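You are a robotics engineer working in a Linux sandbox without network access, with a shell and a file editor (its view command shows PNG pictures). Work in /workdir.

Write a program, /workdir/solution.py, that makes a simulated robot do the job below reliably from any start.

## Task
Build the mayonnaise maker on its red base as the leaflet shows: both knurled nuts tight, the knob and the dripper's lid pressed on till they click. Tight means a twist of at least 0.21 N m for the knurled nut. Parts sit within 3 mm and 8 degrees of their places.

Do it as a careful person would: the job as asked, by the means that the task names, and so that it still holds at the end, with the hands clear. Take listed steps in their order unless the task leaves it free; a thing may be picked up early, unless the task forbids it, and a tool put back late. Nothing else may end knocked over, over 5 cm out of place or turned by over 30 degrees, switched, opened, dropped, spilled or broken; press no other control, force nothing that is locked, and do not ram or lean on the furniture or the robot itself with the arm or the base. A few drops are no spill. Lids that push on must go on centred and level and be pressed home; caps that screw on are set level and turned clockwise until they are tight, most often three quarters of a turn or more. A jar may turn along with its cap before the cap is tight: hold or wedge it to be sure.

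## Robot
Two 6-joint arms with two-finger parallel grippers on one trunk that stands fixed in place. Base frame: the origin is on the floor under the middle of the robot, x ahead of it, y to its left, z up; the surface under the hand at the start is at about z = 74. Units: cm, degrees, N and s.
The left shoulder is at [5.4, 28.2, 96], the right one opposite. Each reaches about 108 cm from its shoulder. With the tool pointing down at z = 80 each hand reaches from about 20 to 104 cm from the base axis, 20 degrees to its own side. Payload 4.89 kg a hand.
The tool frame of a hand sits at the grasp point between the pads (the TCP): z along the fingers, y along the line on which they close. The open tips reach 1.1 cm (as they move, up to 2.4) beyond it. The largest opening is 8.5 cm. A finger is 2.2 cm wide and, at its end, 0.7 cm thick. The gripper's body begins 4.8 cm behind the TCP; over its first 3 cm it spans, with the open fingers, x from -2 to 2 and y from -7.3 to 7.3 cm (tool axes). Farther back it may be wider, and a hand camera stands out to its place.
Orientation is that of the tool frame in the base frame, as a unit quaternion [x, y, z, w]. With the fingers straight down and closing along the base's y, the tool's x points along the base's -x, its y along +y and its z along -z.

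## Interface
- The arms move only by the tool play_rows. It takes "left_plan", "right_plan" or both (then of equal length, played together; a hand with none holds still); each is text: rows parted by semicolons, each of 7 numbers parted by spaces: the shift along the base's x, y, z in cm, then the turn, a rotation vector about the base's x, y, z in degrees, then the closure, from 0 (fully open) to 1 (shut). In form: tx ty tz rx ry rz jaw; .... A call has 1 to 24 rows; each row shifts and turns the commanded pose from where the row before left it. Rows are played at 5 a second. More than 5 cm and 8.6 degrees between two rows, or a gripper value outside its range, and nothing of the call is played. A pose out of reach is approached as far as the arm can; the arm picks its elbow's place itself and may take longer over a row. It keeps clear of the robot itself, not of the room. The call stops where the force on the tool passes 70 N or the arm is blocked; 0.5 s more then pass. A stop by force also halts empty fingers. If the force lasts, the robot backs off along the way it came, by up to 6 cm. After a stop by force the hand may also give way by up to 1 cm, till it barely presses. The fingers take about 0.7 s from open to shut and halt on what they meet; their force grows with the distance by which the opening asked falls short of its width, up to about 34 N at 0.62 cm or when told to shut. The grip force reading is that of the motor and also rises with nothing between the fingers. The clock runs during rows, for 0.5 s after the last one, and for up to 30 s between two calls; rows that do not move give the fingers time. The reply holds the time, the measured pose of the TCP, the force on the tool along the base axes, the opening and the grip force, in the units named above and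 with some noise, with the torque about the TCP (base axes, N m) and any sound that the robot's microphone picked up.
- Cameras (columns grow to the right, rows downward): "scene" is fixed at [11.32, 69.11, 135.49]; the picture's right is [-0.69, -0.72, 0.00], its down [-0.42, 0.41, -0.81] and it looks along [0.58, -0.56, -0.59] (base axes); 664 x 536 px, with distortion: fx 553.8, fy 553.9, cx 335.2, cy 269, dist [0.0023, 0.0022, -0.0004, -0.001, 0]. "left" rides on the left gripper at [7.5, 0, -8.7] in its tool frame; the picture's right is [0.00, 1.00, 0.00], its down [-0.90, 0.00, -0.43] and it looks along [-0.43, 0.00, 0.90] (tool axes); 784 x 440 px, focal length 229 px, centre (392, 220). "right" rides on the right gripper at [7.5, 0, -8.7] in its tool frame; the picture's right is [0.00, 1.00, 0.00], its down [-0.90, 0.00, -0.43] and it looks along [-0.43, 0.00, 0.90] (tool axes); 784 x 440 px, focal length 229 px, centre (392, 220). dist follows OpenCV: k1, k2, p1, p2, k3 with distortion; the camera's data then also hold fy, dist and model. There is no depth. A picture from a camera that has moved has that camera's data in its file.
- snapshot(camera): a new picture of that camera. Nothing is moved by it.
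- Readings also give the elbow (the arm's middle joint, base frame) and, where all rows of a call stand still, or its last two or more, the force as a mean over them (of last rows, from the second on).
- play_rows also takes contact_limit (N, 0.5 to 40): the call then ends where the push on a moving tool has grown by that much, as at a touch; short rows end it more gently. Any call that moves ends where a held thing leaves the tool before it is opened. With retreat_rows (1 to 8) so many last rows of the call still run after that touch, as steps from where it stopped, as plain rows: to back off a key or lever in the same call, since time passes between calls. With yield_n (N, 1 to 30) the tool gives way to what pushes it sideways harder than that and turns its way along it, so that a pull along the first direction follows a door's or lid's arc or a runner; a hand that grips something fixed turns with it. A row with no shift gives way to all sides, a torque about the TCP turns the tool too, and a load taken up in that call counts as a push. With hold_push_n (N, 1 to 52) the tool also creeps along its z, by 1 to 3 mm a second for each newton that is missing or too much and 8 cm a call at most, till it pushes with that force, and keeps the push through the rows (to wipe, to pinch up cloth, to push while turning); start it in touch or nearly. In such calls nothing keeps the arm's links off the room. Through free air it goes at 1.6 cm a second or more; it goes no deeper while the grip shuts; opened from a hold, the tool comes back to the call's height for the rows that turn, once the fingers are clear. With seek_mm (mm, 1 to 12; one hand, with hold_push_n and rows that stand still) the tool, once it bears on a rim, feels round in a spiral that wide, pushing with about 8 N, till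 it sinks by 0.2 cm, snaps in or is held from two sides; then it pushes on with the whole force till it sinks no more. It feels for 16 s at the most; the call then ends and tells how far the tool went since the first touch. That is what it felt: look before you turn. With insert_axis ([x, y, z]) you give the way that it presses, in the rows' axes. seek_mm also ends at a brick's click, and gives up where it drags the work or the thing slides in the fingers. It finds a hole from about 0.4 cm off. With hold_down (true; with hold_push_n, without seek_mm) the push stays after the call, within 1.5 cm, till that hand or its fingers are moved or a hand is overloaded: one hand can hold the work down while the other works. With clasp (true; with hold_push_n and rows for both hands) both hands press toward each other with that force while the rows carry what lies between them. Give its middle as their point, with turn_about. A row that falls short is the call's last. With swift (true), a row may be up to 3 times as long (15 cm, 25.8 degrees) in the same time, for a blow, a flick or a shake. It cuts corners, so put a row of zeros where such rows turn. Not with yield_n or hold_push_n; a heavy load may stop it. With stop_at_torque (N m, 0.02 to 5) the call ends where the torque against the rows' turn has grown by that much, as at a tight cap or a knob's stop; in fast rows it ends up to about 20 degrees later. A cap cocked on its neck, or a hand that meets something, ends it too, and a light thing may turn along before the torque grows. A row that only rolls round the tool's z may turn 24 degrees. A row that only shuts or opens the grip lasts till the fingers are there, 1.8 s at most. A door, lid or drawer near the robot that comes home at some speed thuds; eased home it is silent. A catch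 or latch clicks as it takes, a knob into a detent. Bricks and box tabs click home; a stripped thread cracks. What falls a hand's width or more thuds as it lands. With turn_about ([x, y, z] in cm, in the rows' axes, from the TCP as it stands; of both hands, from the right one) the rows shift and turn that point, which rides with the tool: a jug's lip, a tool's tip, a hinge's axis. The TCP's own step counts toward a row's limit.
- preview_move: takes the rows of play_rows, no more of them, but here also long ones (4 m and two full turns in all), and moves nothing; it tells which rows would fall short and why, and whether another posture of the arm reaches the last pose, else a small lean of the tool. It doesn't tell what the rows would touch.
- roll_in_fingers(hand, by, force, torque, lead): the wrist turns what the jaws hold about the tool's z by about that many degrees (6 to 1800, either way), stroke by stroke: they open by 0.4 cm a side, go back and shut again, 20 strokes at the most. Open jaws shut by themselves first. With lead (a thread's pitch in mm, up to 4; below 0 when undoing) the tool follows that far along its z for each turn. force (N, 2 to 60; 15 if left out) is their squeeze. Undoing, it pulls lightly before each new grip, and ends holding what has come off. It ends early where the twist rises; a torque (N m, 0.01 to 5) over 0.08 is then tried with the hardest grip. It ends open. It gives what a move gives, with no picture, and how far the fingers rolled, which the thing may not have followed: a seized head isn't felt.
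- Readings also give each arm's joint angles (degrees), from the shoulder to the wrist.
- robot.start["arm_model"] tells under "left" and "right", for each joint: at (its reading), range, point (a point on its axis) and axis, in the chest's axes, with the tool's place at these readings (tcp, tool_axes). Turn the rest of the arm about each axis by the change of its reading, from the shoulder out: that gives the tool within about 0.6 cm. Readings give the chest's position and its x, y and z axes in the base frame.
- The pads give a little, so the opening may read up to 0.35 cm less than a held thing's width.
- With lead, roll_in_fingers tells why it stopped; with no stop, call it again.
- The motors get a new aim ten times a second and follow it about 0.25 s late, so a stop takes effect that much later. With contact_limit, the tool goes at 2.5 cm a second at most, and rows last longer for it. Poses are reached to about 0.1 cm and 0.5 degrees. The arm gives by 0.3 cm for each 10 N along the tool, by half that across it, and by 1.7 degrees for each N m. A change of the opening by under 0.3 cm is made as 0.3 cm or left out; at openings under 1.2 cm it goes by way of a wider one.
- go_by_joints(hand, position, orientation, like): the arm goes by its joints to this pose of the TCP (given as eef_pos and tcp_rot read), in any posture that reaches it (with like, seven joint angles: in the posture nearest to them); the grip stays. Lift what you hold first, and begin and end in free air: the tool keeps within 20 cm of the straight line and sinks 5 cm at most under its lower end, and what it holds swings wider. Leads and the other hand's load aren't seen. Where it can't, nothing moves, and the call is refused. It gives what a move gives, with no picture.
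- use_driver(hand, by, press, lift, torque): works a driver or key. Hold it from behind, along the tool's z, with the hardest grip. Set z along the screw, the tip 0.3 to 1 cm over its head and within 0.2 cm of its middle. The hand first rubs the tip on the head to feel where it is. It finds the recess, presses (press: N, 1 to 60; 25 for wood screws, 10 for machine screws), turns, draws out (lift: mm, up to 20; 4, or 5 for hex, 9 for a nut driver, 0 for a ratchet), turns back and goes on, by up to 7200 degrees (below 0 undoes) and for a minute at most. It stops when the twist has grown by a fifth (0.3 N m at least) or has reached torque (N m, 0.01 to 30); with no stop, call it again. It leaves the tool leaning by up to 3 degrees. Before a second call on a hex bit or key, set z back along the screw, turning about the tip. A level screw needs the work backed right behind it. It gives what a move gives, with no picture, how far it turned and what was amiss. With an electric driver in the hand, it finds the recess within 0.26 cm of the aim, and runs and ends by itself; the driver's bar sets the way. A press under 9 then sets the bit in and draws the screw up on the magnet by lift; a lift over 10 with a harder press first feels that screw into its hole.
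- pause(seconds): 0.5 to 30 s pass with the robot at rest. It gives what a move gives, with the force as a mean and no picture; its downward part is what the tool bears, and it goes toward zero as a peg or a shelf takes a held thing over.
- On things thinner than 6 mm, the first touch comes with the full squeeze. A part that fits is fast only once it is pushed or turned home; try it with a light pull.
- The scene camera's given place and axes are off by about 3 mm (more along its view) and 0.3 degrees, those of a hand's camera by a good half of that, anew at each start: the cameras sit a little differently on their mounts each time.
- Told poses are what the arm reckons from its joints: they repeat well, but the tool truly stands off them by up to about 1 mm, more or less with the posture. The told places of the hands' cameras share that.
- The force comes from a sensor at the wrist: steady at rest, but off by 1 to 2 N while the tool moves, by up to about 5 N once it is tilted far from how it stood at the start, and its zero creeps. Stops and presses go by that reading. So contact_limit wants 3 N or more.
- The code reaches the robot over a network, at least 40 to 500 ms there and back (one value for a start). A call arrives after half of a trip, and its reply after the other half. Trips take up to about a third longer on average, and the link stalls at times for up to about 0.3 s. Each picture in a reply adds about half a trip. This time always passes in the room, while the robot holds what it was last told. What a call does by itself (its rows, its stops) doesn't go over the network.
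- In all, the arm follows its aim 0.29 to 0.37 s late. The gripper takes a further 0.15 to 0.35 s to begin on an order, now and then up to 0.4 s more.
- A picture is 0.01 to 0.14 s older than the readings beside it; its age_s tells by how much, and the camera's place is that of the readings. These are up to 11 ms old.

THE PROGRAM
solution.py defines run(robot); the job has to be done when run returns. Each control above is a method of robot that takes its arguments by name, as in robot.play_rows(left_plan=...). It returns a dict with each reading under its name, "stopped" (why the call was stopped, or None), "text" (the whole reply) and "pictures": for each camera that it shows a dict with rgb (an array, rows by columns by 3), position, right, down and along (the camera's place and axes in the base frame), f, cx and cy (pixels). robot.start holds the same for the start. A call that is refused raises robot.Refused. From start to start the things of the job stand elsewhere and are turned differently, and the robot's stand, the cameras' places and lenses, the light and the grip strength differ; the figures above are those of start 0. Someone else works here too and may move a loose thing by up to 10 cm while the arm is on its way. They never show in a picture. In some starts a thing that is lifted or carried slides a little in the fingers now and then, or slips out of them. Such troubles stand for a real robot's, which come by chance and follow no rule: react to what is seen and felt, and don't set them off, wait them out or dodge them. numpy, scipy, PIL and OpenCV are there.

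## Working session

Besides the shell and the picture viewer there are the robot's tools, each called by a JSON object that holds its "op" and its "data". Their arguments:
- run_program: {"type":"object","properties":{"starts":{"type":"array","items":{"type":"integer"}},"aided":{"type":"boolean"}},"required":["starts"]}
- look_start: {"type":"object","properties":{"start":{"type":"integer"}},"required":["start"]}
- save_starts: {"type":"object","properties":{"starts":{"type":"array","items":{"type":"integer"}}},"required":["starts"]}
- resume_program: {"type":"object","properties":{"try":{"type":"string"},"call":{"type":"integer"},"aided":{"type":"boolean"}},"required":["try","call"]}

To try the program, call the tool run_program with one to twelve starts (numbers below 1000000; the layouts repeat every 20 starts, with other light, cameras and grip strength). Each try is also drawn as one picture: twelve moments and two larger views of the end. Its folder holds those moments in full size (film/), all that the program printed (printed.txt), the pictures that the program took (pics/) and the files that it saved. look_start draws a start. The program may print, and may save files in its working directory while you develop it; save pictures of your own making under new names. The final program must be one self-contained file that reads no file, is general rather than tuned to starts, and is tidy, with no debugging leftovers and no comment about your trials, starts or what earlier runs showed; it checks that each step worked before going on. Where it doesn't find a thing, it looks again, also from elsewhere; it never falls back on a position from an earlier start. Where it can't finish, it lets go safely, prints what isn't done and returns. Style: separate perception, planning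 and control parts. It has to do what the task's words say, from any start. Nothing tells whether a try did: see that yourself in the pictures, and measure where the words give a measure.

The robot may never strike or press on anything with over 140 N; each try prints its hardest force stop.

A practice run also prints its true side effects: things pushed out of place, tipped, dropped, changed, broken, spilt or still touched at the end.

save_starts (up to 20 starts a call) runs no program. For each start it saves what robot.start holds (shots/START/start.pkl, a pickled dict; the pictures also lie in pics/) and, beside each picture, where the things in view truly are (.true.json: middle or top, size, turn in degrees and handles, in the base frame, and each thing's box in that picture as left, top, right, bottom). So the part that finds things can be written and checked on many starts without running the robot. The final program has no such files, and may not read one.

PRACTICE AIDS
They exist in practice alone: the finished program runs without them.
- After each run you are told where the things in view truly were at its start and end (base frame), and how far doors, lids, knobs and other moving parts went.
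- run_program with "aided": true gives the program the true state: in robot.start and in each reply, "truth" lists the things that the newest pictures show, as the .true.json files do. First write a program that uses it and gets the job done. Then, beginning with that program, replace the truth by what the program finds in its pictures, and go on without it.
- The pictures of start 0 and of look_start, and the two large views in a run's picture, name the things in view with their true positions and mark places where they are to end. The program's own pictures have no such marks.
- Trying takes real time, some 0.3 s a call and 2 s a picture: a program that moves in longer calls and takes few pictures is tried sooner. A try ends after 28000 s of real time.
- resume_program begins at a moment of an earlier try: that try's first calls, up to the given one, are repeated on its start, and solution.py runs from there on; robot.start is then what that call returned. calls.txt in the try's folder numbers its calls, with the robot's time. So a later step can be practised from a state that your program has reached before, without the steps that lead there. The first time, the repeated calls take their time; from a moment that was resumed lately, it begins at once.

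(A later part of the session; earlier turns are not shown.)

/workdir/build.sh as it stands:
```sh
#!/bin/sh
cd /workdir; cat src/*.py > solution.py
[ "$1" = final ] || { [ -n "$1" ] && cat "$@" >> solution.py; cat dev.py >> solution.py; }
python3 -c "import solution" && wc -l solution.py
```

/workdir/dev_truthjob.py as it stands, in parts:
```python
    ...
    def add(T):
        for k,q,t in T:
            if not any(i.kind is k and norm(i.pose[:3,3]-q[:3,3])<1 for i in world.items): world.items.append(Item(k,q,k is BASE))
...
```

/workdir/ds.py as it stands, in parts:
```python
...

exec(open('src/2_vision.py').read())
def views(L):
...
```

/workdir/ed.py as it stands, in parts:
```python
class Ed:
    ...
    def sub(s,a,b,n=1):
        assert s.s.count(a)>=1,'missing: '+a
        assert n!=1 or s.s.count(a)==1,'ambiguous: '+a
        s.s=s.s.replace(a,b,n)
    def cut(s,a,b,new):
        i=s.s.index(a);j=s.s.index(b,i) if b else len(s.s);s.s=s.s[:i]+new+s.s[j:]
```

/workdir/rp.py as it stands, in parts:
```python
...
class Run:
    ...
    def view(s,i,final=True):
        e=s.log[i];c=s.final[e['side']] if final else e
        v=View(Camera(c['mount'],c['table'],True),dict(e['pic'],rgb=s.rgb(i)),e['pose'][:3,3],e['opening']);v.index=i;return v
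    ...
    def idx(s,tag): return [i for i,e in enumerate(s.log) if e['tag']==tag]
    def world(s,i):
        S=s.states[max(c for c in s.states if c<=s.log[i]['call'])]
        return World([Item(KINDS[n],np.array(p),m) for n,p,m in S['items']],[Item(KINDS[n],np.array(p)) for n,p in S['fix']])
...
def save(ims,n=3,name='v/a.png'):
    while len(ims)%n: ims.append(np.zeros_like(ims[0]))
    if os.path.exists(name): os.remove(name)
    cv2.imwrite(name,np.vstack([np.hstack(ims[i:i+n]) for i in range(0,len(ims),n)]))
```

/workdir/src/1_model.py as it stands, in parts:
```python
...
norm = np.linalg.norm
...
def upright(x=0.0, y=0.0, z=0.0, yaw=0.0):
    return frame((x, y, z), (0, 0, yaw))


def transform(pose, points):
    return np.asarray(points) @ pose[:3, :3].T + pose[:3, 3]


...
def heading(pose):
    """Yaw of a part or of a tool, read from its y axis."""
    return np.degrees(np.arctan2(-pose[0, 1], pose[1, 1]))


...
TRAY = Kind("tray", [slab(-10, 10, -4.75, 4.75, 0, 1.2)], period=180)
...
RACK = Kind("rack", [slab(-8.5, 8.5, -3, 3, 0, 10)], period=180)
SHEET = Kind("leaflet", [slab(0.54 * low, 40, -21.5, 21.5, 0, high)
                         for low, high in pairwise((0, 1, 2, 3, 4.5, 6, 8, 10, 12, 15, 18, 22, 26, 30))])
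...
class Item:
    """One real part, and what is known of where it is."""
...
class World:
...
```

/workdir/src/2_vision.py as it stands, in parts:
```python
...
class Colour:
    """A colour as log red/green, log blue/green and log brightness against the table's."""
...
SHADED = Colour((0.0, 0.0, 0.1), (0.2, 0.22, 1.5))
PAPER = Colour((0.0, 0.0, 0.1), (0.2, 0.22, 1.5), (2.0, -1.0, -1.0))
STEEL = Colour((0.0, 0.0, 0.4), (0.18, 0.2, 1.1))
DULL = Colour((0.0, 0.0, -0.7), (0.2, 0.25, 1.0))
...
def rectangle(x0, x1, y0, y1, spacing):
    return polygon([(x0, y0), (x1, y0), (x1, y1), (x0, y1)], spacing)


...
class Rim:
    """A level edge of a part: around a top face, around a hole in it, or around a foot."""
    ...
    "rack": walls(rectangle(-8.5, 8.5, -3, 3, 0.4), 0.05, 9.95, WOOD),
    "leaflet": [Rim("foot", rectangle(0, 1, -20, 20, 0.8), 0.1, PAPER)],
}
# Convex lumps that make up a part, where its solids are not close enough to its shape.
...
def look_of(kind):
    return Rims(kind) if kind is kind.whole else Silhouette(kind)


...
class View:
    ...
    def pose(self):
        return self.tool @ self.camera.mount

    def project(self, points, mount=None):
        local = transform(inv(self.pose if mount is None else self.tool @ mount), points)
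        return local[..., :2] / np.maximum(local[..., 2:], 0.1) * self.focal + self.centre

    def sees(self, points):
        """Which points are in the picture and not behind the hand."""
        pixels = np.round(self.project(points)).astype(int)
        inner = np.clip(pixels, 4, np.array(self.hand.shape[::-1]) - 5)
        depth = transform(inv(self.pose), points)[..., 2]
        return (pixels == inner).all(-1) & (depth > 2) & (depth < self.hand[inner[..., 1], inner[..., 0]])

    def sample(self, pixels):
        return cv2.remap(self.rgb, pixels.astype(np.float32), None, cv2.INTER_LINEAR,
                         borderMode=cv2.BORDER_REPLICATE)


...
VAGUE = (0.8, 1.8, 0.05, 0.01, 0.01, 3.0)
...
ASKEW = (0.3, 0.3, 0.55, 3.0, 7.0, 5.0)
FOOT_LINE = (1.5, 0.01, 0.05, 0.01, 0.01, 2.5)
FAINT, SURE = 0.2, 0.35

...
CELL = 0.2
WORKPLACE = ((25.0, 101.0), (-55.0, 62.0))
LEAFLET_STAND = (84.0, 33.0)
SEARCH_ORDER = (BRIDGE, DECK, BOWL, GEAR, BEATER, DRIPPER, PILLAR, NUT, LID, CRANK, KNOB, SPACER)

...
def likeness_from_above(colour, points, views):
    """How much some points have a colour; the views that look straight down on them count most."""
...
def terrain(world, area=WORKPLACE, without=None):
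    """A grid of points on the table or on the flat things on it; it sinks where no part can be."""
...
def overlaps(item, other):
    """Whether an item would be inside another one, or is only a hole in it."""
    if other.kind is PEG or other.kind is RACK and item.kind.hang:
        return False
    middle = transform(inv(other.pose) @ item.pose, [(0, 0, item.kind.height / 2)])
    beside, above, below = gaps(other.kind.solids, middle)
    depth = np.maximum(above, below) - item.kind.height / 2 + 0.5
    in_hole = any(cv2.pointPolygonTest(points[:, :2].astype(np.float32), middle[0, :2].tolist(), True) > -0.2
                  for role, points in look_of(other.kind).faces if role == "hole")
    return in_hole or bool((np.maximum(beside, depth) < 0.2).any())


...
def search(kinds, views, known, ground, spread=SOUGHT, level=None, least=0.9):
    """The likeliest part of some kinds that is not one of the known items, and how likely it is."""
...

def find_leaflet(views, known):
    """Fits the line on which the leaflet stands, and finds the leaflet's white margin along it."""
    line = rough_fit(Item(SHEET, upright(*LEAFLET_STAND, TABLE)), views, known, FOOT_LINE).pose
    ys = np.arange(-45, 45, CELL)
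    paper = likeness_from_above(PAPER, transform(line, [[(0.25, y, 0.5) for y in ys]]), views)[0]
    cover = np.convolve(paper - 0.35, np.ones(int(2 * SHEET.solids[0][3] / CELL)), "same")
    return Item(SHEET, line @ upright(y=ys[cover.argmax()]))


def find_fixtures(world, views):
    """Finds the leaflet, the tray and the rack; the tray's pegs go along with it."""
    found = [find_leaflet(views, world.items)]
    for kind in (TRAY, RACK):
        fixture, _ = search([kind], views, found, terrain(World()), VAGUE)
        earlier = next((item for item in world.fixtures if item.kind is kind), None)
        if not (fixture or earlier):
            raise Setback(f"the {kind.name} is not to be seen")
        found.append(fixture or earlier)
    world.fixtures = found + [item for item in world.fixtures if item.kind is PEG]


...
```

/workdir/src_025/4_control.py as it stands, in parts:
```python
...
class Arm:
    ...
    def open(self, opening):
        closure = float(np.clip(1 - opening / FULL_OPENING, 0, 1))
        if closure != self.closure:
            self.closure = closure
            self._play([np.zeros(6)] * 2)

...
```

```bash
cd /workdir && export OMP_NUM_THREADS=1 && ./build.sh && (time timeout 280 python3 t_rt.py) 2>&1 | tail -50; cat t_mc.py; cat t_pl.py
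```

```text
2072 solution.py
58 nut 180 at (59, -34, -67): ->90(r w2.8 p-60>30 c21 [ 60. -36.]) ->0(r w2.8 p-55>35 c19 [ 60. -36.]) 25s
58 lid 180 at (56, -29, 17): ->90(r w3.2 p-55>35 c19 [ 60. -36.]) ->0(r w3.2 p-55>35 c15 [ 60. -36.]) 33s
58 beater 85 at (55, 28, 103): direct left p-55 y103 c24 0s
58 crank 180 at (49, 26, -34): ->166(l w5.0 p0>0 c5 [44. 28.]) ->0(l w5.0 p29>-61 c19 [44. 36.]) 27s
58 knob 180 at (45, -27, -5): ->90(r w1.9 p29>-61 c25 [ 44. -20.]) ->0(l w1.9 p36>-51 c10 [ 44. -20.]) 14s
60 beater 85 at (45, 26, 169): ->85(l w1.4 p0>0 c2 [44. 12.]) direct left p-55 y90 c14 8s
60 crank 180 at (42, -32, 40): ->90(r w5.0 p29>-61 c13 [ 52. -36.]) ->0(r w5.0 p29>-61 c19 [ 52. -36.]) 9s
60 dripper 180 at (50, 29, -157): ->90(l w3.2 p29>-61 c11 [44. 20.]) direct left p-55 y90 c11 16s
62 beater 85 at (45, -30, 3): direct right p-55 y3 c14 0s
62 knob 180 at (56, 31, 103): ->180(l w1.7 p15>15 c4 [60. 28.]) ->90(l w1.9 p29>-61 c24 [44. 12.]) ->0(r w1.9 p36>-51 c9 [ 44. -28.]) 124s
62 dripper 180 at (56, -25, 127): ->90(r w3.2 p29>-61 c11 [ 52. -36.]) direct right p-55 y135 c12 17s
64 beater 85 at (45, -25, 52): direct right p-55 y52 c14 0s
64 dripper 180 at (44, 33, 166): ->90(l w3.2 p29>-61 c12 [44. 28.]) direct left p-55 y90 c11 11s
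66 nut 180 at (49, 33, -27): ->90(l w2.8 p36>-54 c24 [44. 20.]) ->0(l w2.8 p29>-61 c14 [44. 28.]) 24s
66 lid 180 at (40, -34, 117): ->90(r w3.2 p-55>35 c19 [ 52. -36.]) ->0(r w3.2 p-55>35 c15 [ 60. -36.]) 25s
66 knob 180 at (55, 27, 119): ->90(l w1.9 p29>-61 c27 [44. 28.]) ->0(l w1.9 p36>-51 c10 [44. 28.]) 21s
66 dripper 180 at (56, -28, -65): ->90(r w3.2 p29>-61 c12 [ 52. -36.]) direct right p-55 y135 c12 15s
68 lid 180 at (47, -25, -85): ->90(r w3.2 p-55>35 c19 [ 60. -36.]) ->0(r w3.2 p-55>35 c15 [ 60. -36.]) 29s
68 beater 85 at (42, -28, 81): direct right p-55 y81 c14 0s
68 knob 180 at (57, 31, 111): overlaps
68 dripper 180 at (50, 34, -92): ->90(l w3.2 p-55>35 c21 [44. 12.]) direct left p-55 y-90 c11 14s

real	3m33.343s
user	6m24.710s
sys	0m0.147s
"""offline Monte Carlo: parts that have rolled against something; is there a plan?"""
from t_id import *
def worlds():
    out=[]
    for d in sorted(glob.glob('runs/025_*')):
        for c,S in Run(d).states.items(): out.append((d[-2:],S))
    return out
def job(seed):
    rng=np.random.default_rng(seed);kn=sys.argv[1].split(',');k=KINDS[kn[seed%len(kn)]]
    c=[(d,S) for d,S in W if LEAFLET[S['step']].kind is k];d,S=c[rng.integers(len(c))]
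    w=World([Item(KINDS[n],np.array(p),m) for n,p,m in S['items']],[Item(KINDS[n],np.array(p)) for n,p in S['fix']])
    seat=w.seat(LEAFLET[S['step']]);it=min(w.loose(k),key=lambda i:norm(i.pose[:2,3]-seat[:2,3]));home=it.pose[:2,3].copy()
    it.kind=min((p for p in POSTURES[k] if p is not k),key=lambda p:abs(p.tilt-90));c=corners(it.kind.solids);lo,hi=c.min(0),c.max(0)
    ring=np.c_[rectangle(lo[0],hi[0],lo[1],hi[1],.3),np.zeros(len(rectangle(lo[0],hi[0],lo[1],hi[1],.3)))]
    O=[o for o in w.obstacles(it)+[Item(Kind('wall',ROOM.solids[1:]),upright(z=TABLE))] if o.kind is not PEG and o.pose[2,3]<TABLE+.5]
    def gap(p): 
        g=[gaps(o.kind.solids,transform(inv(o.pose)@p,ring))[0].min() for o in O];return min(g),O[int(np.argmin(g))].kind.name
    for _ in range(200):
        s=home+(seat[:2,3]-home)*rng.uniform(0,1)*(rng.random()<.4)+rng.normal(0,4,2);yaw=rng.uniform(0,360);p=upright(*s,TABLE,yaw)
        if gap(p)[0]<.1: continue
        v=p[:3,1]*.15
        for n in range(200):
            if gap(shifted(p,v))[0]<.02: break
            p=shifted(p,v)
        else: continue
        if rng.random()<.6:
            for n in range(40):
                Q=[shifted(p,v*.5)@upright(yaw=t) for t in (3,-3,6,-6)];Q=[q for q in Q if gap(q)[0]>.02]
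                if not Q: break
                p=Q[0]
        break
    it.pose=p;P=Planner(w);t0=time.time();what=gap(p)[1]
    try: pl=k.hang and P.plan_from_lying(it,seat,'left') or P.plan_righting(it,seat,'left');r='ok w%.1f'%pl.grip.width
    except Setback: r='NO';d+=' '+why(it,w)
    return seed,k.name,what,r,d,p[:2,3].round(1),round(heading(p)),time.time()-t0
def why(it,w):
    P=Planner(w);out=[];O=w.obstacles(it);names=[o.kind.name for o in O+[Item(ROOM,None)] for _ in o.kind.solids]
    for g in [it.kind.grip]+it.kind.spare_grips:
        hull=hand_hull(g.width+g.room)
        for gr,c in P._nips(it,g,it.kind.resting(it.kind.tilt),g.pitches,g.rolls):
            tool=it.pose@gr
            for s in SHOULDERS:
                if reachable(s,tool): r=clearances(s,tool,hull,O);out.append((-r.min(),'[%s w%s p%.0f r%.0f %s %.2f lift %d]'%(s[0],g.width,pitch_of(tool),np.degrees(np.arcsin(tool[2,1])),names[r.argmin()],r.min(),reachable(s,raised(tool,19)))))
    return ' '.join(s for _,s in sorted(out)[:2])
W=worlds()
if __name__=='__main__':
    from collections import Counter;C=Counter();T=[]
    with mp.Pool(2) as p:
        for r in p.imap_unordered(job,range(int(sys.argv[2]))):
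            C[r[1:4]]+=1;T.append(r[-1])
            if r[3]=='NO' and os.environ.get('V'): print(*r[:-1])
    for k in sorted({k[0] for k in C}): print(k,', '.join('%s %s:%d'%(a[1],a[2],n) for a,n in sorted(C.items()) if a[0]==k))
    print('NO',sum(n for a,n in C.items() if a[2]=='NO'),'of',len(T),'time mean %.0f max %.0f'%(np.mean(T),max(T)))
from t_id import *
for a in sys.argv[1:]:
    d,n=glob.glob('runs/%s_start*%s'%(a[:3],a[3:].split('/')[0]))[0],int(a.split('/')[1])
    R,e,vs,it,w,T=setup(d,n);ok=identify(it,vs,w);w0=R.world(e['views'][0])
    for o in w.items: o.mounted=any(m.mounted and m.kind is o.kind and norm(m.pose[:3,3]-o.pose[:3,3])<.6 for m in w0.items)
    step=LEAFLET[R.log[e['views'][0]]['step']];seat=w.seat(step) if any(o.mounted and o.kind is step.host for o in w.items) else upright(62,12,90);P=Planner(w);t0=time.time()
    try:
        p=it.kind.whole.hang and P.plan_from_lying(it,seat,'left');how='direct'
        if not p: p=P.plan_righting(it,seat,'left');how='aside'
        print(a,it.kind.name,it.kind.tilt,how,p.side,p.grip.width,'pitch %.0f yaw %.0f -> %.0f %.0f cost %.1f'%(pitch_of(p.take),heading(p.take),pitch_of(p.put),heading(p.put),p.cost),p.goal[:3,3],'%.0fs'%(time.time()-t0))
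    except Setback as x: print(a,x,'%.0fs'%(time.time()-t0))
    if os.environ.get('DBG'):
        out=[]
        if it.kind.whole.hang: print('  places',sum(bool(P.plan_from_lying(Item(it.kind,q),seat,'left')) for q in P._spare_places(it)),it.pose[:3,3],heading(it.pose))
        for g in [it.kind.grip]+it.kind.spare_grips:
            hull=hand_hull(g.width+g.room)
            for gr,c in P._nips(it,g,it.kind.resting(it.kind.tilt),g.pitches,g.rolls):
                tool=it.pose@gr;O=w.obstacles(it);names=[o.kind.name for o in O+[Item(ROOM,None)] for _ in o.kind.solids]
                for s in SHOULDERS:
                    if reachable(s,tool): r=clearances(s,tool,hull,O);out.append((-r.min(),'   %s %s p%.0f y%.0f r%.0f c%.1f %s %.1f lift %s'%(s,g.width,pitch_of(tool),heading(tool),np.degrees(np.arcsin(tool[2,1])),c,names[r.argmin()],r.min(),reachable(s,raised(tool,19)))))
        for _,s in sorted(out)[:5]: print(s)
```

```bash
cd /workdir && export OMP_NUM_THREADS=1 && (time V=1 timeout 560 python3 t_mc.py spacer,pillar,knob,nut,lid,crank,dripper,beater 64) 2>&1 | tail -40
```

```text
real	9m20.015s
user	0m0.768s
sys	0m0.223s
```

```bash
cd /workdir && export OMP_NUM_THREADS=1 && pkill -f t_mc.py; cat t_id.py; sed -i "s/if r\[3\]=='NO' and os.environ.get('V'): print(\*r\[:-1\])/if os.environ.get('V') and (r[3]=='NO' or r[-1]>40): print(*r[:-1],'%.0fs'%r[-1],flush=True)/" t_mc.py; (V=1 nohup python3 -u t_mc.py spacer,pillar,knob,nut,lid,crank,dripper,beater 64 > v/mc.txt 2>&1 &) ; sleep 500; cat v/mc.txt
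```

```text
from rp import *
import multiprocessing as mp
KINDS={k.name:k for k in list(globals().values()) if type(k) is Kind}
def wholepose(it): return it.pose@it.kind.lean if it.fallen else it.pose
def centre(it):
    c=corners(it.kind.whole.solids);return transform(wholepose(it),(c.min(0)+c.max(0))/2)
def tilt(it): return np.degrees(np.arccos(np.clip(wholepose(it)[2,2],-1,1)))
def cases(pats):
    out=[]
    for d in sorted(sum((glob.glob(a) for a in pats),[])):
        seen=[]
        for n,e in enumerate(pickle.load(open(d+'/log.pkl','rb')).get('idents') or []):
            key=np.r_[e['pose'][:3,3],e['pose'][:2,0]]
            if any(k==e['kind'] and norm(key-q)<.4 for k,q in seen): continue
            seen.append((e['kind'],key));out.append((d,n))
    return out
def setup(d,n):
    R=Run(d);e=pickle.load(open(d+'/log.pkl','rb'))['idents'][n];vs=[R.view(i) for i in e['views']];k=KINDS[e['kind']]
    it=Item(k,upright(*e['pose'][:3,3]));w=World([Item(KINDS[a],p) for a,p in e['others']]+[it],[Item(KINDS[a],p) for a,p in e['fix']])
    if not any(f.kind is SHEET for f in w.fixtures): w.fixtures.append(Item(SHEET,rough_fit(Item(SHEET,upright(*LEAFLET_STAND,TABLE)),[R.view(i) for i in R.idx('survey')[:6]],[],FOOT_LINE).pose))
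    T=[t for i in e['views'] for t in R.log[i]['truth'] if NAMES.get(t['name']) is k and norm(np.array(t['centre'][:2])-it.pose[:2,3])<9 and not any(norm(np.array(t['centre'][:2])-o.pose[:2,3])<.5 for o in w.others(it) if o.kind is k)]
    return R,e,vs,it,w,T
def job(c):
    d,n=c;R,e,vs,it,w,T=setup(d,n);t0=time.time();p0=it.pose[:3,3];ok=identify(it,vs,w)
    t=min(T,key=lambda t:norm(centre(it)-t['centre'])) if T else None
    s='%s/%d %s true %s '%(d[5:8]+d[-2:],n,it.kind.name,t and t['tilt'])
    good=(not ok and not t) or bool(ok and t and norm(centre(it)-t['centre'])<.45 and (abs(tilt(it)-t['tilt'])<12 or it.kind.whole in(PILLAR,SPACER) and abs(180-tilt(it)-t['tilt'])<12))
    if ok: f=measure(it,vs,(.01,)*6,w.others(it));s+='got %.0f %s n%d err %s'%(tilt(it),np.array(f.shares),f.count,t and centre(it)-t['centre'])
    else: s+='NONE at %s'%(t and np.array(t['centre'])-p0)
    return good,s+' %.0fs'%(time.time()-t0)
if __name__=='__main__':
    C=cases(sys.argv[1:]);g=0
    with mp.Pool(2) as p,open('v/id.txt','w') as f:
        for good,s in p.imap(job,C):
            g+=good;print('ok ' if good else 'BAD',s,file=f,flush=True)
            if not good: print(s,flush=True)
    print(g,'of',len(C))
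1 pillar wall NO 75 [r w1.75 p0 r-14 table, wall and trunk -3.01 lift 0] [r w1.75 p0 r14 table, wall and trunk -3.01 lift 0] [100.9 -32.1] -90 18s
7 beater wall NO 81 [r w1.4 p-44 r-28 rack -1.49 lift 0] [r w3.15 p-45 r-14 rack -2.00 lift 1] [95.7 -0.8] -116 24s
15 beater wall NO 81 [l w0.4 p15 r-0 rack -1.25 lift 0] [l w0.4 p15 r-0 rack -1.35 lift 0] [91.7  5.6] 153 22s
27 nut tray ok w2.8 70 [ 63.2 -11. ] 6 40s
33 pillar tray NO 80 [r w1.75 p-15 r-14 tray -0.09 lift 1] [r w1.75 p15 r14 tray -0.09 lift 1] [ 74.3 -15.3] 75 22s
39 beater wall NO 81 [l w0.4 p-16 r-28 rack -1.04 lift 0] [l w0.4 p-16 r-28 rack -1.17 lift 0] [100.2  -3.4] -89 22s
```

```bash
cd /workdir && cat t_leaf.py rp.py; sleep 200; cat v/mc.txt; ls runs | tail -14
```

```text
from rp import *
for d in sorted(glob.glob('runs/025_*')):
    R=Run(d);vs=[R.view(i) for i in R.idx('survey')[:6]];print(d[-2:],find_leaflet(vs,[]).pose[:2,3].round(1),end=' ')
"""replay helper: from rp import *; R=Run('runs/..')"""
import pickle,glob,os,sys,time
for f in sorted(glob.glob('/workdir/src/*.py')): exec(open(f).read())
np.set_printoptions(suppress=True,precision=2,linewidth=200)
NAMES={'mixer base':BASE,'mixing bowl':BOWL,'gear deck':DECK,'geared beater':BEATER,'drive gear':GEAR,'top bridge':BRIDGE,'crank arm':CRANK,'oil dripper':DRIPPER,'tall pillar':PILLAR,'short spacer':SPACER,'crank knob':KNOB,'dripper lid':LID,'knurled nut':NUT}
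KINDS={k.name:k for k in list(globals().values()) if isinstance(k,Kind)}
MID={'deck':(0,-.2),'bridge':(0,.9),'crank':(1.65,0)}
def tpose(t):
    k=NAMES[t['name']];m=MID.get(k.name,(0,0))
    return upright(*t['centre'][:2],t['foot_top_z'][0] if t['tilt']<1 else t['centre'][2]-k.height/2,t['yaw'])@frame((-m[0],-m[1],0))
class Run:
    def __init__(s,d):
        s.d=d;P=pickle.load(open(d+'/log.pkl','rb'));s.log=P['log'];s.states=P['states'] or {}
        s.final={e['side']:e for e in s.log};s.files=sorted((f for f in glob.glob(d+'/pics/*.png') if not os.path.basename(f).startswith('000_')),key=lambda f:int(os.path.basename(f).split('_')[0]))
    def rgb(s,i):
        return cv2.imread(s.files[i-len(s.log)])[...,::-1]
    def view(s,i,final=True):
        e=s.log[i];c=s.final[e['side']] if final else e
        v=View(Camera(c['mount'],c['table'],True),dict(e['pic'],rgb=s.rgb(i)),e['pose'][:3,3],e['opening']);v.index=i;return v
    def things(s,i): return [Item(NAMES[t['name']],tpose(t)) for t in s.log[i]['truth'] if t['name'] in NAMES]
    def idx(s,tag): return [i for i,e in enumerate(s.log) if e['tag']==tag]
    def world(s,i):
        S=s.states[max(c for c in s.states if c<=s.log[i]['call'])]
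        return World([Item(KINDS[n],np.array(p),m) for n,p,m in S['items']],[Item(KINDS[n],np.array(p)) for n,p in S['fix']])
def overlay(v,kind,pose,blockers=(),S=400,txt='',pad=1.25):
    tr=Trace(v,kind,pose,2,blockers).match();px=tr.pixels
    if len(px)==0: return np.zeros((S,S,3),np.uint8)
    c=(px.min(0)+px.max(0))/2;h=max((px.max(0)-px.min(0)).max()/2*pad,22);s=S/2/h
    M=np.array([[s,0,S/2-c[0]*s],[0,s,S/2-c[1]*s]]);im=cv2.warpAffine(np.clip(v.rgb[...,::-1]*100,0,255).astype(np.uint8),M,(S,S),flags=cv2.INTER_CUBIC)
    for p,q,w in zip(px,tr.found,tr.weight):
        a=((p-c)*s+S/2);b=((q-c)*s+S/2)
        cv2.circle(im,tuple((a*8).astype(int)),8,(255,0,255),-1,cv2.LINE_AA,3)
        if w>.1: cv2.circle(im,tuple((b*8).astype(int)),10,(0,255,0) if w>.5 else (0,200,255),-1,cv2.LINE_AA,3)
    cv2.putText(im,txt,(4,14),0,.5,(0,255,255),1);return im
def save(ims,n=3,name='v/a.png'):
    while len(ims)%n: ims.append(np.zeros_like(ims[0]))
    if os.path.exists(name): os.remove(name)
    cv2.imwrite(name,np.vstack([np.hstack(ims[i:i+n]) for i in range(0,len(ims),n)]))
1 pillar wall NO 75 [r w1.75 p0 r-14 table, wall and trunk -3.01 lift 0] [r w1.75 p0 r14 table, wall and trunk -3.01 lift 0] [100.9 -32.1] -90 18s
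7 beater wall NO 81 [r w1.4 p-44 r-28 rack -1.49 lift 0] [r w3.15 p-45 r-14 rack -2.00 lift 1] [95.7 -0.8] -116 24s
15 beater wall NO 81 [l w0.4 p15 r-0 rack -1.25 lift 0] [l w0.4 p15 r-0 rack -1.35 lift 0] [91.7  5.6] 153 22s
27 nut tray ok w2.8 70 [ 63.2 -11. ] 6 40s
33 pillar tray NO 80 [r w1.75 p-15 r-14 tray -0.09 lift 1] [r w1.75 p15 r14 tray -0.09 lift 1] [ 74.3 -15.3] 75 22s
39 beater wall NO 81 [l w0.4 p-16 r-28 rack -1.04 lift 0] [l w0.4 p-16 r-28 rack -1.17 lift 0] [100.2  -3.4] -89 22s
57 pillar wall NO 70 [r w1.75 p-15 r14 table, wall and trunk -3.02 lift 0] [r w1.75 p15 r-14 table, wall and trunk -3.02 lift 0] [101.  -47.5] -92 15s
beater bridge ok w1.4:1, rack ok w0.4:1, rack ok w1.4:1, tray ok w1.4:2, wall NO:3
crank base ok w1.4:2, base ok w5.0:3, rack ok w1.4:1, tray ok w1.4:2
dripper rack ok w3.2:1, rack ok w6.6:1, tray ok w3.2:3, wall ok w3.2:2, wall ok w6.6:1
knob base ok w3.2:1, tray ok w1.7:2, tray ok w1.9:2, tray ok w3.2:3
lid base ok w1.9:3, base ok w3.2:1, leaflet ok w1.9:3, leaflet ok w2.5:1
nut base ok w1.6:2, base ok w2.8:1, knob ok w1.6:2, tray ok w2.8:3
pillar base ok w1.8:1, crank ok w1.8:1, tray NO:1, tray ok w1.8:3, wall NO:2
spacer base ok w1.8:1, base ok w2.5:3, bridge ok w1.8:1, lid ok w2.5:1, rack ok w2.5:1, tray ok w2.5:1
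NO 6 of 64 time mean 21 max 40
025_start80
025_start81
026_start82
026_start83
026_start84
026_start85
026_start86
026_start87
026_start88
026_start89
026_start90
026_start91
026_start92
026_start93
```

```bash
cd /workdir && export OMP_NUM_THREADS=1 && cat > t_leaf2.py <<'EOF'
from rp import *
def leaf_guess(views):
    ground=terrain(World())
    paper,table=(likeness_from_above(PAPER,ground+shift,views) for shift in ((0.25,0,0.5),(-1.0,0,0)))
    cover=cv2.blur(paper-table,(int(2*SHEET.solids[0][3]/CELL),1),borderType=cv2.BORDER_CONSTANT)
    ij=np.unravel_index(cover.argmax(),cover.shape)
    o=cover.copy();o[max(ij[0]-15,0):ij[0]+15]=-1
    return ground[ij],cover.max(),o.max()
for d in sorted(glob.glob('runs/025_*')+glob.glob('runs/026_*')):
    R=Run(d);vs=[R.view(i) for i in R.idx('survey')[:6]];p=find_leaflet(vs,[]).pose
    print(d[-2:],p[:2,3].round(1),round(heading(p),1),*leaf_guess(vs))
EOF
python3 t_leaf2.py
```

```text
70 [83.7 33. ] -3.4 [83.2 13.4 74. ] 0.48238254488478227 0.4228762610515116
71 [84.4 32. ] -0.0 [84.6 32.2 74. ] 0.8134107814891496 0.2424927425585697
72 [85.3 30.4] 0.9 [85.4 30.4 74. ] 0.8712708314807927 0.22151283121191945
73 [85.1 38.2] 0.8 [85.2 38.4 74. ] 0.8187120694797912 0.3419256755873415
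74 [84.4 31.2] 1.0 [84.6 31.4 74. ] 0.6509035544685912 0.2547903449935888
75 [83.9 32.8] -0.7 [84.4 32.6 74. ] 0.7928167842993279 0.24158217532938442
76 [84.9 36.6] 2.3 [85.  37.2 74. ] 0.6601746395141033 0.32451524734088055
77 [83.8 29. ] 3.4 [84.2 20.4 74. ] 0.47771478188559124 0.26489748064715846
78 [84.2 31.4] -1.3 [84.2 31.  74. ] 0.7711477423155817 0.1984810190917942
79 [85.2 20.4] 1.0 [85.2 20.2 74. ] 0.830641122155985 0.2299590771985697
80 [84.5 31.6] 0.2 [84.8 31.6 74. ] 0.8194268815736189 0.26830845895112015
81 [84.2 33.4] 2.1 [84.4 33.8 74. ] 0.569421442816866 0.2639519912421642
82 [85.4 34.6] 0.4 [85.6 34.8 74. ] 0.8134638572379922 0.20402089919137634
83 [83.7 33.2] -0.2 [84.  33.2 74. ] 0.6655972441999453 0.2661991036667403
84 [84.8 35.4] -2.3 [85. 35. 74.] 0.5639871002018108 0.2532242027819139
85 [85.2 30.8] -0.3 [85.4 30.6 74. ] 0.6848850375347442 0.27673817618288465
86 [84.7 28. ] -1.9 [84.8 24.8 74. ] 0.711595674801653 0.2041702589833877
87 [85.4 30.6] 0.0 [85.6 30.6 74. ] 0.7997147329969077 0.2443115710038662
88 [84.7 32.8] -0.7 [85.  32.8 74. ] 0.7594320448344296 0.1976245016394659
89 [85.1 33.6] 0.5 [85.2 33.8 74. ] 0.716597683538617 0.38047647424334047
90 [83.7 33. ] -3.3 [83.4 20.  74. ] 0.5088679549997487 0.3761400710510517
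91 [84.4 32. ] 0.0 [84.6 32.  74. ] 0.8283626376611685 0.251110676846224
92 [85.6 30.4] 0.9 [85.6 30.4 74. ] 0.8715738265156362 0.2635534965750972
93 [85.1 38.4] 0.9 [85.2 38.8 74. ] 0.7283379268537425 0.2716273041789004
```

View /workdir/start0/pics/000_scene.png

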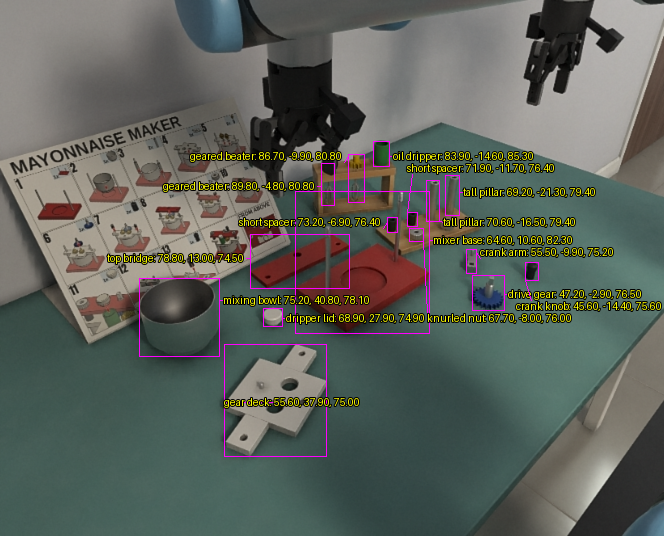

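```bash
cd /workdir && export OMP_NUM_THREADS=1 && cat > t_leaf2.py <<'EOF'
from rp import *
def find_leaflet2(views):
    ground, half = terrain(World()), SHEET.solids[0][3]
    paper, table = (likeness_from_above(PAPER, ground + shift, views) for shift in ((0.25, 0, 0.5), (-1.0, 0, 0)))
    yaws, line = np.arange(-10, 10.1, 0.5), np.zeros((41, int(2 * half / CELL)), np.float32)
    line[20] = 1/line.shape[1]
    middle = np.array(line.shape[::-1]) / 2 - 0.5
    covers = np.array([cv2.filter2D((paper * (1 - table) - 0.35).astype(np.float32), -1,
                                    cv2.warpAffine(line, cv2.getRotationMatrix2D(middle, yaw, 1), line.shape[::-1]),
                                    borderType=cv2.BORDER_CONSTANT) for yaw in yaws])
    turn, *cell = np.unravel_index(covers.argmax(), covers.shape)
    o=covers.max(0);o[max(cell[0]-25,0):cell[0]+25]=-1
    return upright(*ground[tuple(cell)], yaws[turn]),covers.max(),o.max()
for d in sorted(glob.glob('runs/025_*')+glob.glob('runs/026_*')):
    R=Run(d);vs=[R.view(i) for i in R.idx('survey')[:6]];p=find_leaflet(vs,[]).pose;t0=time.time();q,a,b=find_leaflet2(vs)
    print(d[-2:],p[:2,3].round(1),round(heading(p),1),'|',q[:2,3].round(1),round(heading(q),1),'%.2f %.2f'%(a,b),'%.1fs'%(time.time()-t0))
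EOF
python3 t_leaf2.py
```

```text
70 [83.7 33. ] -3.4 | [84. 33.] -3.5 0.41 0.12 0.8s
71 [84.4 32. ] -0.0 | [84.6 32. ] 1.0 0.47 0.05 0.7s
72 [85.3 30.4] 0.9 | [85.6 30.4] 1.0 0.53 0.03 0.9s
73 [85.1 38.2] 0.8 | [85.4 38.4] 1.0 0.47 0.13 0.9s
74 [84.4 31.2] 1.0 | [85.  20.4] 2.5 0.32 0.08 0.7s
75 [83.9 32.8] -0.7 | [84.4 32.8] -1.0 0.45 0.06 0.7s
76 [84.9 36.6] 2.3 | [85.  36.6] 2.0 0.48 0.14 1.1s
77 [83.8 29. ] 3.4 | [84. 29.] 3.5 0.52 0.07 0.6s
78 [84.2 31.4] -1.3 | [84.  31.2] -1.0 0.47 0.04 0.9s
79 [85.2 20.4] 1.0 | [85.4 19.8] 1.5 0.49 0.03 0.6s
80 [84.5 31.6] 0.2 | [84.8 31.6] -0.0 0.47 0.04 0.9s
81 [84.2 33.4] 2.1 | [84.4 33.4] 1.5 0.33 0.10 0.8s
82 [85.4 34.6] 0.4 | [85.6 34.8] -0.0 0.47 0.07 0.8s
83 [83.7 33.2] -0.2 | [84.  33.2] -0.0 0.32 0.10 1.0s
84 [84.8 35.4] -2.3 | [85.  35.6] -2.5 0.33 0.04 0.9s
85 [85.2 30.8] -0.3 | [85.6 30.8] -0.0 0.34 0.02 1.0s
86 [84.7 28. ] -1.9 | [84.8 28. ] -2.5 0.40 0.03 1.0s
87 [85.4 30.6] 0.0 | [85.6 30.6] -0.5 0.46 0.01 1.0s
88 [84.7 32.8] -0.7 | [85. 33.] -1.0 0.42 0.03 0.9s
89 [85.1 33.6] 0.5 | [85.4 33.8] -0.0 0.37 0.08 0.8s
90 [83.7 33. ] -3.3 | [84. 33.] -3.5 0.49 0.11 0.9s
91 [84.4 32. ] 0.0 | [84.6 32. ] 0.5 0.48 0.05 1.0s
92 [85.6 30.4] 0.9 | [85.6 30.4] -0.0 0.52 0.03 1.0s
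93 [85.1 38.4] 0.9 | [85.4 38.6] 1.0 0.39 0.12 0.9s
```

```bash
cd /workdir && export OMP_NUM_THREADS=1 && cat > t_tmp.py <<'EOF'
from rp import *
ims=[]
for s in (74,79,70):
    R=Run('runs/025_start%d'%s);vs=[R.view(i) for i in R.idx('survey')[:6]]
    ground=terrain(World());g=ground+(0.25,0,0.5)
    tot=0;W=1e-3
    for v in vs:
        rays=v.pose[:3,3]-g;w=v.sees(g)*(rays[...,2]/norm(rays,axis=-1))**6
        tot=tot+w[...,None]*v.sample(v.project(g));W=W+w
    im=np.clip(tot/W[...,None]*100,0,255).astype(np.uint8)[::-1,::-1,::-1][:200]
    p=likeness_from_above(PAPER,g,vs)[::-1,::-1][:200]
    ims+=[np.ascontiguousarray(im),cv2.cvtColor((p*255).astype(np.uint8),cv2.COLOR_GRAY2BGR)]
save(ims,2)
EOF
python3 t_tmp.py
```

```text
(no output)
```

View /workdir/v/a.png

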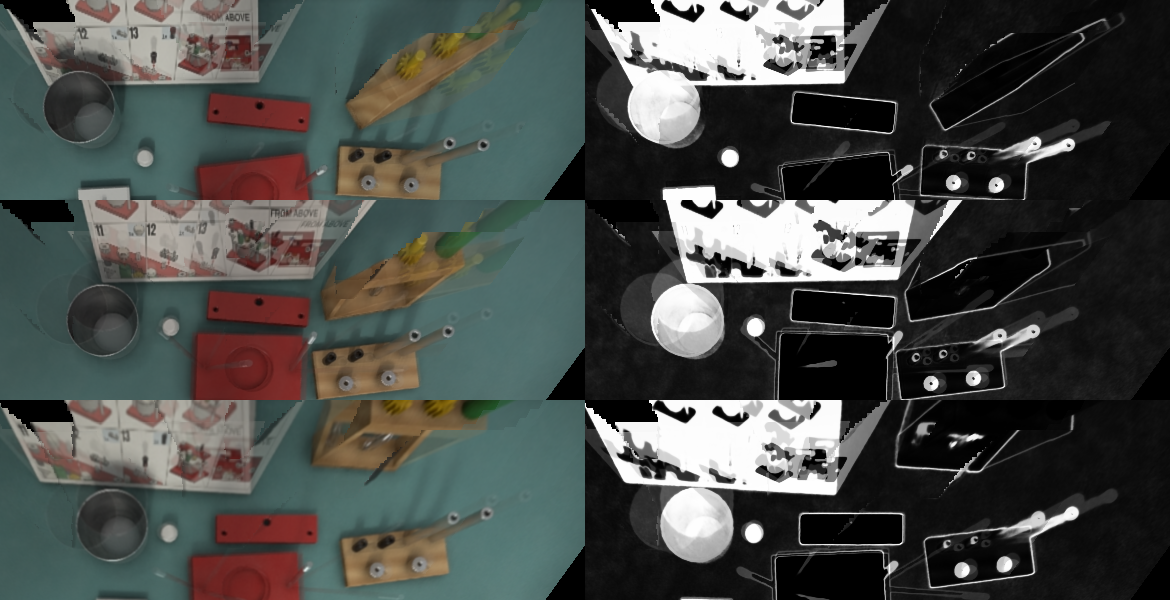

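```bash
cd /workdir && export OMP_NUM_THREADS=1 && python3 - <<'EOF'
from ed import Ed
with Ed('2_vision.py') as e:
    e.cut('def find_leaflet(views, known):','def find_fixtures','''def find_leaflet(views):
    """Finds the line on which the leaflet stands, by its white margin with the bare table before it."""
    ground = terrain(World())
    margin, before = (likeness_from_above(PAPER, ground + shift, views) for shift in ((0.5, 0, 0.5), (-0.6, 0, 0)))
    edge, yaws = np.float32(margin * (1 - 0.5 * before) - 0.35), np.arange(-12, 12.1, 0.5)
    half = SHEET.solids[0][3] / CELL
    covers = []
    for yaw in yaws:
        line = np.zeros((2 * int(half) + 1,) * 2, np.float32)
        ends = transform(upright(yaw=yaw), [(0, -half, 0), (0, half, 0)])[:, 1::-1] + int(half)
        cv2.line(line, *np.round(ends).astype(int).tolist(), 1.0)
        covers.append(cv2.filter2D(edge, -1, line / line.sum(), borderType=cv2.BORDER_CONSTANT))
    turn, i, j = np.unravel_index(np.argmax(covers), np.shape(covers))
    return Item(SHEET, upright(*ground[i, j], yaws[turn])) if covers[turn][i, j] > 0.25 else None


''')
    e.sub('''    found = [find_leaflet(views, world.items)]
    for kind in (TRAY, RACK):
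        fixture, _ = search([kind], views, found, terrain(World()), VAGUE)
''','''    found = []
    for kind in (SHEET, TRAY, RACK):
        fixture = find_leaflet(views) if kind is SHEET else search([kind], views, found, terrain(World()), VAGUE)[0]
''')
    e.sub('LEAFLET_STAND = (84.0, 33.0)\n','')
    e.sub('FOOT_LINE = (1.5, 0.01, 0.05, 0.01, 0.01, 2.5)\n','')
    e.sub('PAPER = Colour((0.0, 0.0, 0.1), (0.2, 0.22, 1.5), (2.0, -1.0, -1.0))\n','')
    e.sub('likeness_from_above(PAPER,','likeness_from_above(SHADED,')
    e.sub('    "leaflet": [Rim("foot", rectangle(0, 1, -20, 20, 0.8), 0.1, PAPER)],\n','')
EOF
grep -n "SHEET\|PAPER\|leaflet" src/*.py; cat ed.py
cat > t_leaf.py <<'EOF'
from rp import *
for d in sorted(glob.glob('runs/025_*')+glob.glob('runs/026_*')+glob.glob('runs/024_*')):
    R=Run(d);vs=[R.view(i) for i in R.idx('survey')[:6]];t0=time.time();p=find_leaflet(vs);print(d[-2:],p and (p.pose[:2,3].round(1),heading(p.pose).round(1).item()),'%.1f'%(time.time()-t0),end=' | ')
EOF
python3 t_leaf.py
```

```text
src/1_model.py:1:"""Builds the mayonnaise maker on its red base, step by step as the leaflet shows.
src/1_model.py:129:BASE_FACING = -90.0             # the leaflet shows the maker with its dripper toward the builder
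src/1_model.py:218:SHEET = Kind("leaflet", [slab(0.54 * low, 40, -21.5, 21.5, 0, high)
src/1_model.py:396:        return max((other.top for other in self.obstacles(without) if other.kind is not SHEET),
src/2_vision.py:444:    near = [other for other in blockers if norm(other.pose[:2, 3] - item.pose[:2, 3]) < 20 and other.kind is not SHEET]
src/2_vision.py:497:    for sheet in (item for item in world.fixtures if item.kind is SHEET):
src/2_vision.py:498:        grid[gaps(SHEET.solids[:1], transform(inv(sheet.pose), grid))[0][..., 0] < 0, 2] = TABLE - 1.0
src/2_vision.py:600:def find_leaflet(views):
src/2_vision.py:601:    """Finds the line on which the leaflet stands, by its white margin with the bare table before it."""
src/2_vision.py:605:    half = SHEET.solids[0][3] / CELL
src/2_vision.py:613:    return Item(SHEET, upright(*ground[i, j], yaws[turn])) if covers[turn][i, j] > 0.25 else None
src/2_vision.py:617:    """Finds the leaflet, the tray and the rack; the tray's pegs go along with it."""
src/2_vision.py:619:    for kind in (SHEET, TRAY, RACK):
src/2_vision.py:620:        fixture = find_leaflet(views) if kind is SHEET else search([kind], views, found, terrain(World()), VAGUE)[0]
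src/5_job.py:448:        """Follows the leaflet; gives the steps that are not done."""
class Ed:
    def __init__(s,p): s.p='/workdir/src/'+p;s.s=open(s.p).read()
    def __enter__(s): return s
    def __exit__(s,t,*a):
        if t is None: open(s.p,'w').write(s.s)
    def sub(s,a,b,n=1):
        assert s.s.count(a)>=1,'missing: '+a
        assert n!=1 or s.s.count(a)==1,'ambiguous: '+a
        s.s=s.s.replace(a,b,n)
    def cut(s,a,b,new):
        i=s.s.index(a);j=s.s.index(b,i) if b else len(s.s);s.s=s.s[:i]+new+s.s[j:]
58 (array([83.6, 31.4]), -1.0) 1.3 | 59 (array([85., 20.]), 1.0) 1.3 | 60 (array([84.6, 31.8]), -0.5) 1.2 | 61 (array([84.2, 33.4]), 1.5) 1.1 | 62 (array([85.4, 34.6]), 0.5) 1.2 | 63 (array([83.6, 33. ]), -0.5) 1.2 | 64 (array([84.8, 35.4]), -2.5) 1.1 | 65 (array([85. , 30.8]), -1.0) 1.2 | 66 (array([84.6, 28. ]), -2.5) 1.2 | 67 (array([85. , 30.6]), -0.5) 1.2 | 68 (array([84.6, 33. ]), -1.5) 1.3 | 69 (array([85. , 33.6]), 0.5) 1.2 | 70 (array([83.6, 33. ]), -4.0) 0.9 | 71 (array([84.4, 32. ]), 0.5) 0.8 | 72 (array([85.2, 30.4]), 0.5) 1.1 | 73 (array([85. , 38.4]), 0.5) 1.0 | 74 (array([84.4, 31.2]), 1.0) 0.9 | 75 (array([84. , 32.8]), -1.5) 0.8 | 76 (array([84.6, 36.8]), 1.5) 1.1 | 77 (array([83.8, 29. ]), 3.0) 0.8 | 78 (array([83.8, 31. ]), -0.5) 1.3 | 79 (array([85. , 20.2]), 1.0) 0.9 | 80 (array([84.6, 31.6]), -0.0) 1.2 | 81 (array([84.2, 33.2]), 2.0) 0.9 | 82 (array([85.2, 34.6]), -0.0) 1.2 | 83 (array([83.8, 33.2]), -0.0) 1.0 | 84 (array([84.6, 35.4]), -2.0) 1.2 | 85 (array([85.2, 30.6]), -0.0) 1.1 | 86 (array([84.6, 28. ]), -2.0) 1.2 | 87 (array([85.2, 30.6]), -0.5) 1.2 | 88 (array([84.6, 33. ]), -1.5) 1.2 | 89 (array([85. , 33.8]), -0.0) 1.2 | 90 (array([83.8, 33. ]), -3.0) 1.2 | 91 (array([84.2, 32. ]), 0.5) 1.2 | 92 (array([85.4, 30.4]), 0.5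) 1.2 | 93 (array([85. , 38.6]), 0.5) 1.2 | 
```

```bash
cd /workdir && export OMP_NUM_THREADS=1 && python3 - <<'EOF'
from ed import Ed
with Ed('2_vision.py') as e:
    e.sub('''    in_hole = any(cv2.pointPolygonTest(points[:, :2].astype(np.float32), middle[0, :2].tolist(), True) > -0.2
                  for role, points in look_of(other.kind).faces if role == "hole")
''','''    faces = [] if other.kind is SHEET else look_of(other.kind).faces
    in_hole = any(cv2.pointPolygonTest(points[:, :2].astype(np.float32), middle[0, :2].tolist(), True) > -0.2
                  for role, points in faces if role == "hole")
''')
    e.sub('covers[turn][i, j] > 0.25','covers[turn][i, j] > 0.2')
EOF
cat > t_leaf.py <<'EOF'
from rp import *
import inspect
src=open('src/2_vision.py').read();src=src[src.index('def find_leaflet'):src.index('def find_fixtures')].replace('    return Item(SHEET','    return covers[turn][i,j],ground[i,j]\n    return Item(SHEET');exec(src)
out=[]
for d in sorted(glob.glob('runs/02[3456]_*')):
    R=Run(d);I=R.idx('survey');ref=None
    for k in (0,len(I)-6):
        s,p=find_leaflet([R.view(i) for i in I[k:k+6]]);ref=p if ref is None else ref;out.append((round(float(s),2),d[5:],k,float(norm(p-ref).round(1))))
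print(sorted(out)[:8]);print(sorted(out,key=lambda o:-o[3])[:8])
EOF
python3 t_leaf.py; cat t_stock.py
```

```text
[(0.47, '025_start74', -3, 0.0), (0.47, '025_start74', 0, 0.0), (0.48, '023_start54', 0, 0.0), (0.48, '024_start61', 0, 0.0), (0.48, '024_start63', 0, 0.0), (0.48, '024_start63', 68, 0.0), (0.48, '025_start81', -3, 0.0), (0.48, '025_start81', 0, 0.0)]
[(0.54, '024_start69', 120, 0.4), (0.6, '026_start90', 87, 0.4), (0.61, '023_start52', 90, 0.3), (0.49, '024_start61', 146, 0.3), (0.6, '024_start62', 96, 0.3), (0.59, '025_start78', 3, 0.3), (0.54, '023_start50', 30, 0.2), (0.61, '023_start54', 84, 0.2)]
from rp import *
import multiprocessing as mp
def job(d):
    R=Run(d);idx=R.idx('survey')[:6];V=[R.view(i) for i in idx];w=World();t0=time.time();out=[]
    global search
    S=[];_s=search
    def s2(kinds,*a,**k):
        r=_s(kinds,*a,**k);S.append('%s %.2f'%(kinds[0].name,r[1]));return r
    search=s2
    try: take_stock(w,V)
    except Setback as e: out.append(str(e))
    search=_s
    T={(t['name'],tuple(t['centre'])):t for i in idx for t in R.log[i]['truth']}.values()
    for it in w.items:
        c=[tpose(t)[:3,3]-it.pose[:3,3] for t in T if NAMES.get(t['name']) is it.kind]
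        e=min(c,key=norm) if c else None
        if e is not None and norm(e)>.45 and not (it.kind in(NUT,SPACER) and len(c)<2): out.append('%s off %s'%(it.kind.name,e))
    out+=['lacks '+k.name for k in SEARCH_ORDER if w.lacks(k)]
    return d[5:],'%.0fs'%(time.time()-t0),[x for x in S if float(x.split()[1])<1.45],out
if __name__=='__main__':
    with mp.Pool(2) as p:
        for r in p.imap(job,sorted(sum((glob.glob(a) for a in sys.argv[1:]),[]))): print(*r)
```

```bash
cd /workdir && export OMP_NUM_THREADS=1 && timeout 500 python3 t_stock.py 'runs/026_*'; ./build.sh final; awk 'length>120{print FILENAME": "FNR": "length}' src/*.py; python3 - <<'EOF'
import re,ast
s=open('/workdir/solution.py').read();t=ast.parse(s)
names=set()
for n in ast.walk(t):
    if isinstance(n,(ast.FunctionDef,ast.ClassDef)): names.add(n.name)
for n in t.body:
    if isinstance(n,ast.Assign):
        for x in n.targets:
            for y in ast.walk(x):
                if isinstance(y,ast.Name): names.add(y.id)
    if isinstance(n,(ast.Import,ast.ImportFrom)):
        for a in n.names: names.add(a.asname or a.name)
print([n for n in names if len(re.findall(r'\b'+n+r'\b',s))<2])
EOF
python3 -m pyflakes solution.py 2>&1 | head
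```

```text
026_start82 19s [] ['lacks pillar']
026_start83 18s [] ['lid off [-16.07 -32.82  -0.  ]', 'lacks beater']
026_start84 17s [] ['nut off [-0.16  7.94 -0.01]', 'lacks beater', 'lacks pillar']
026_start85 20s [] ['crank off [-22.21  21.5    0.  ]', 'lacks beater']
026_start86 20s [] ['lacks spacer']
026_start87 19s [] ['lacks beater', 'lacks pillar']
026_start88 19s [] ['lacks spacer']
026_start89 19s [] ['knob off [ 0.64 -0.04 -0.72]']
026_start90 5s [] ['the rack is not to be seen', 'lacks bridge', 'lacks deck', 'lacks bowl', 'lacks gear', 'lacks beater', 'lacks dripper', 'lacks pillar', 'lacks nut', 'lacks lid', 'lacks crank', 'lacks knob', 'lacks spacer']
026_start91 5s [] ['the rack is not to be seen', 'lacks bridge', 'lacks deck', 'lacks bowl', 'lacks gear', 'lacks beater', 'lacks dripper', 'lacks pillar', 'lacks nut', 'lacks lid', 'lacks crank', 'lacks knob', 'lacks spacer']
026_start92 19s [] ['nut off [-1.24  7.89 -0.02]', 'lacks nut']
026_start93 17s [] ['lacks beater', 'lacks pillar']
1960 solution.py
src/1_model.py: 145: 134
src/2_vision.py: 121: 121
src/3_plan.py: 143: 124
['run', '__post_init__']
python3.13: No module named pyflakes
```

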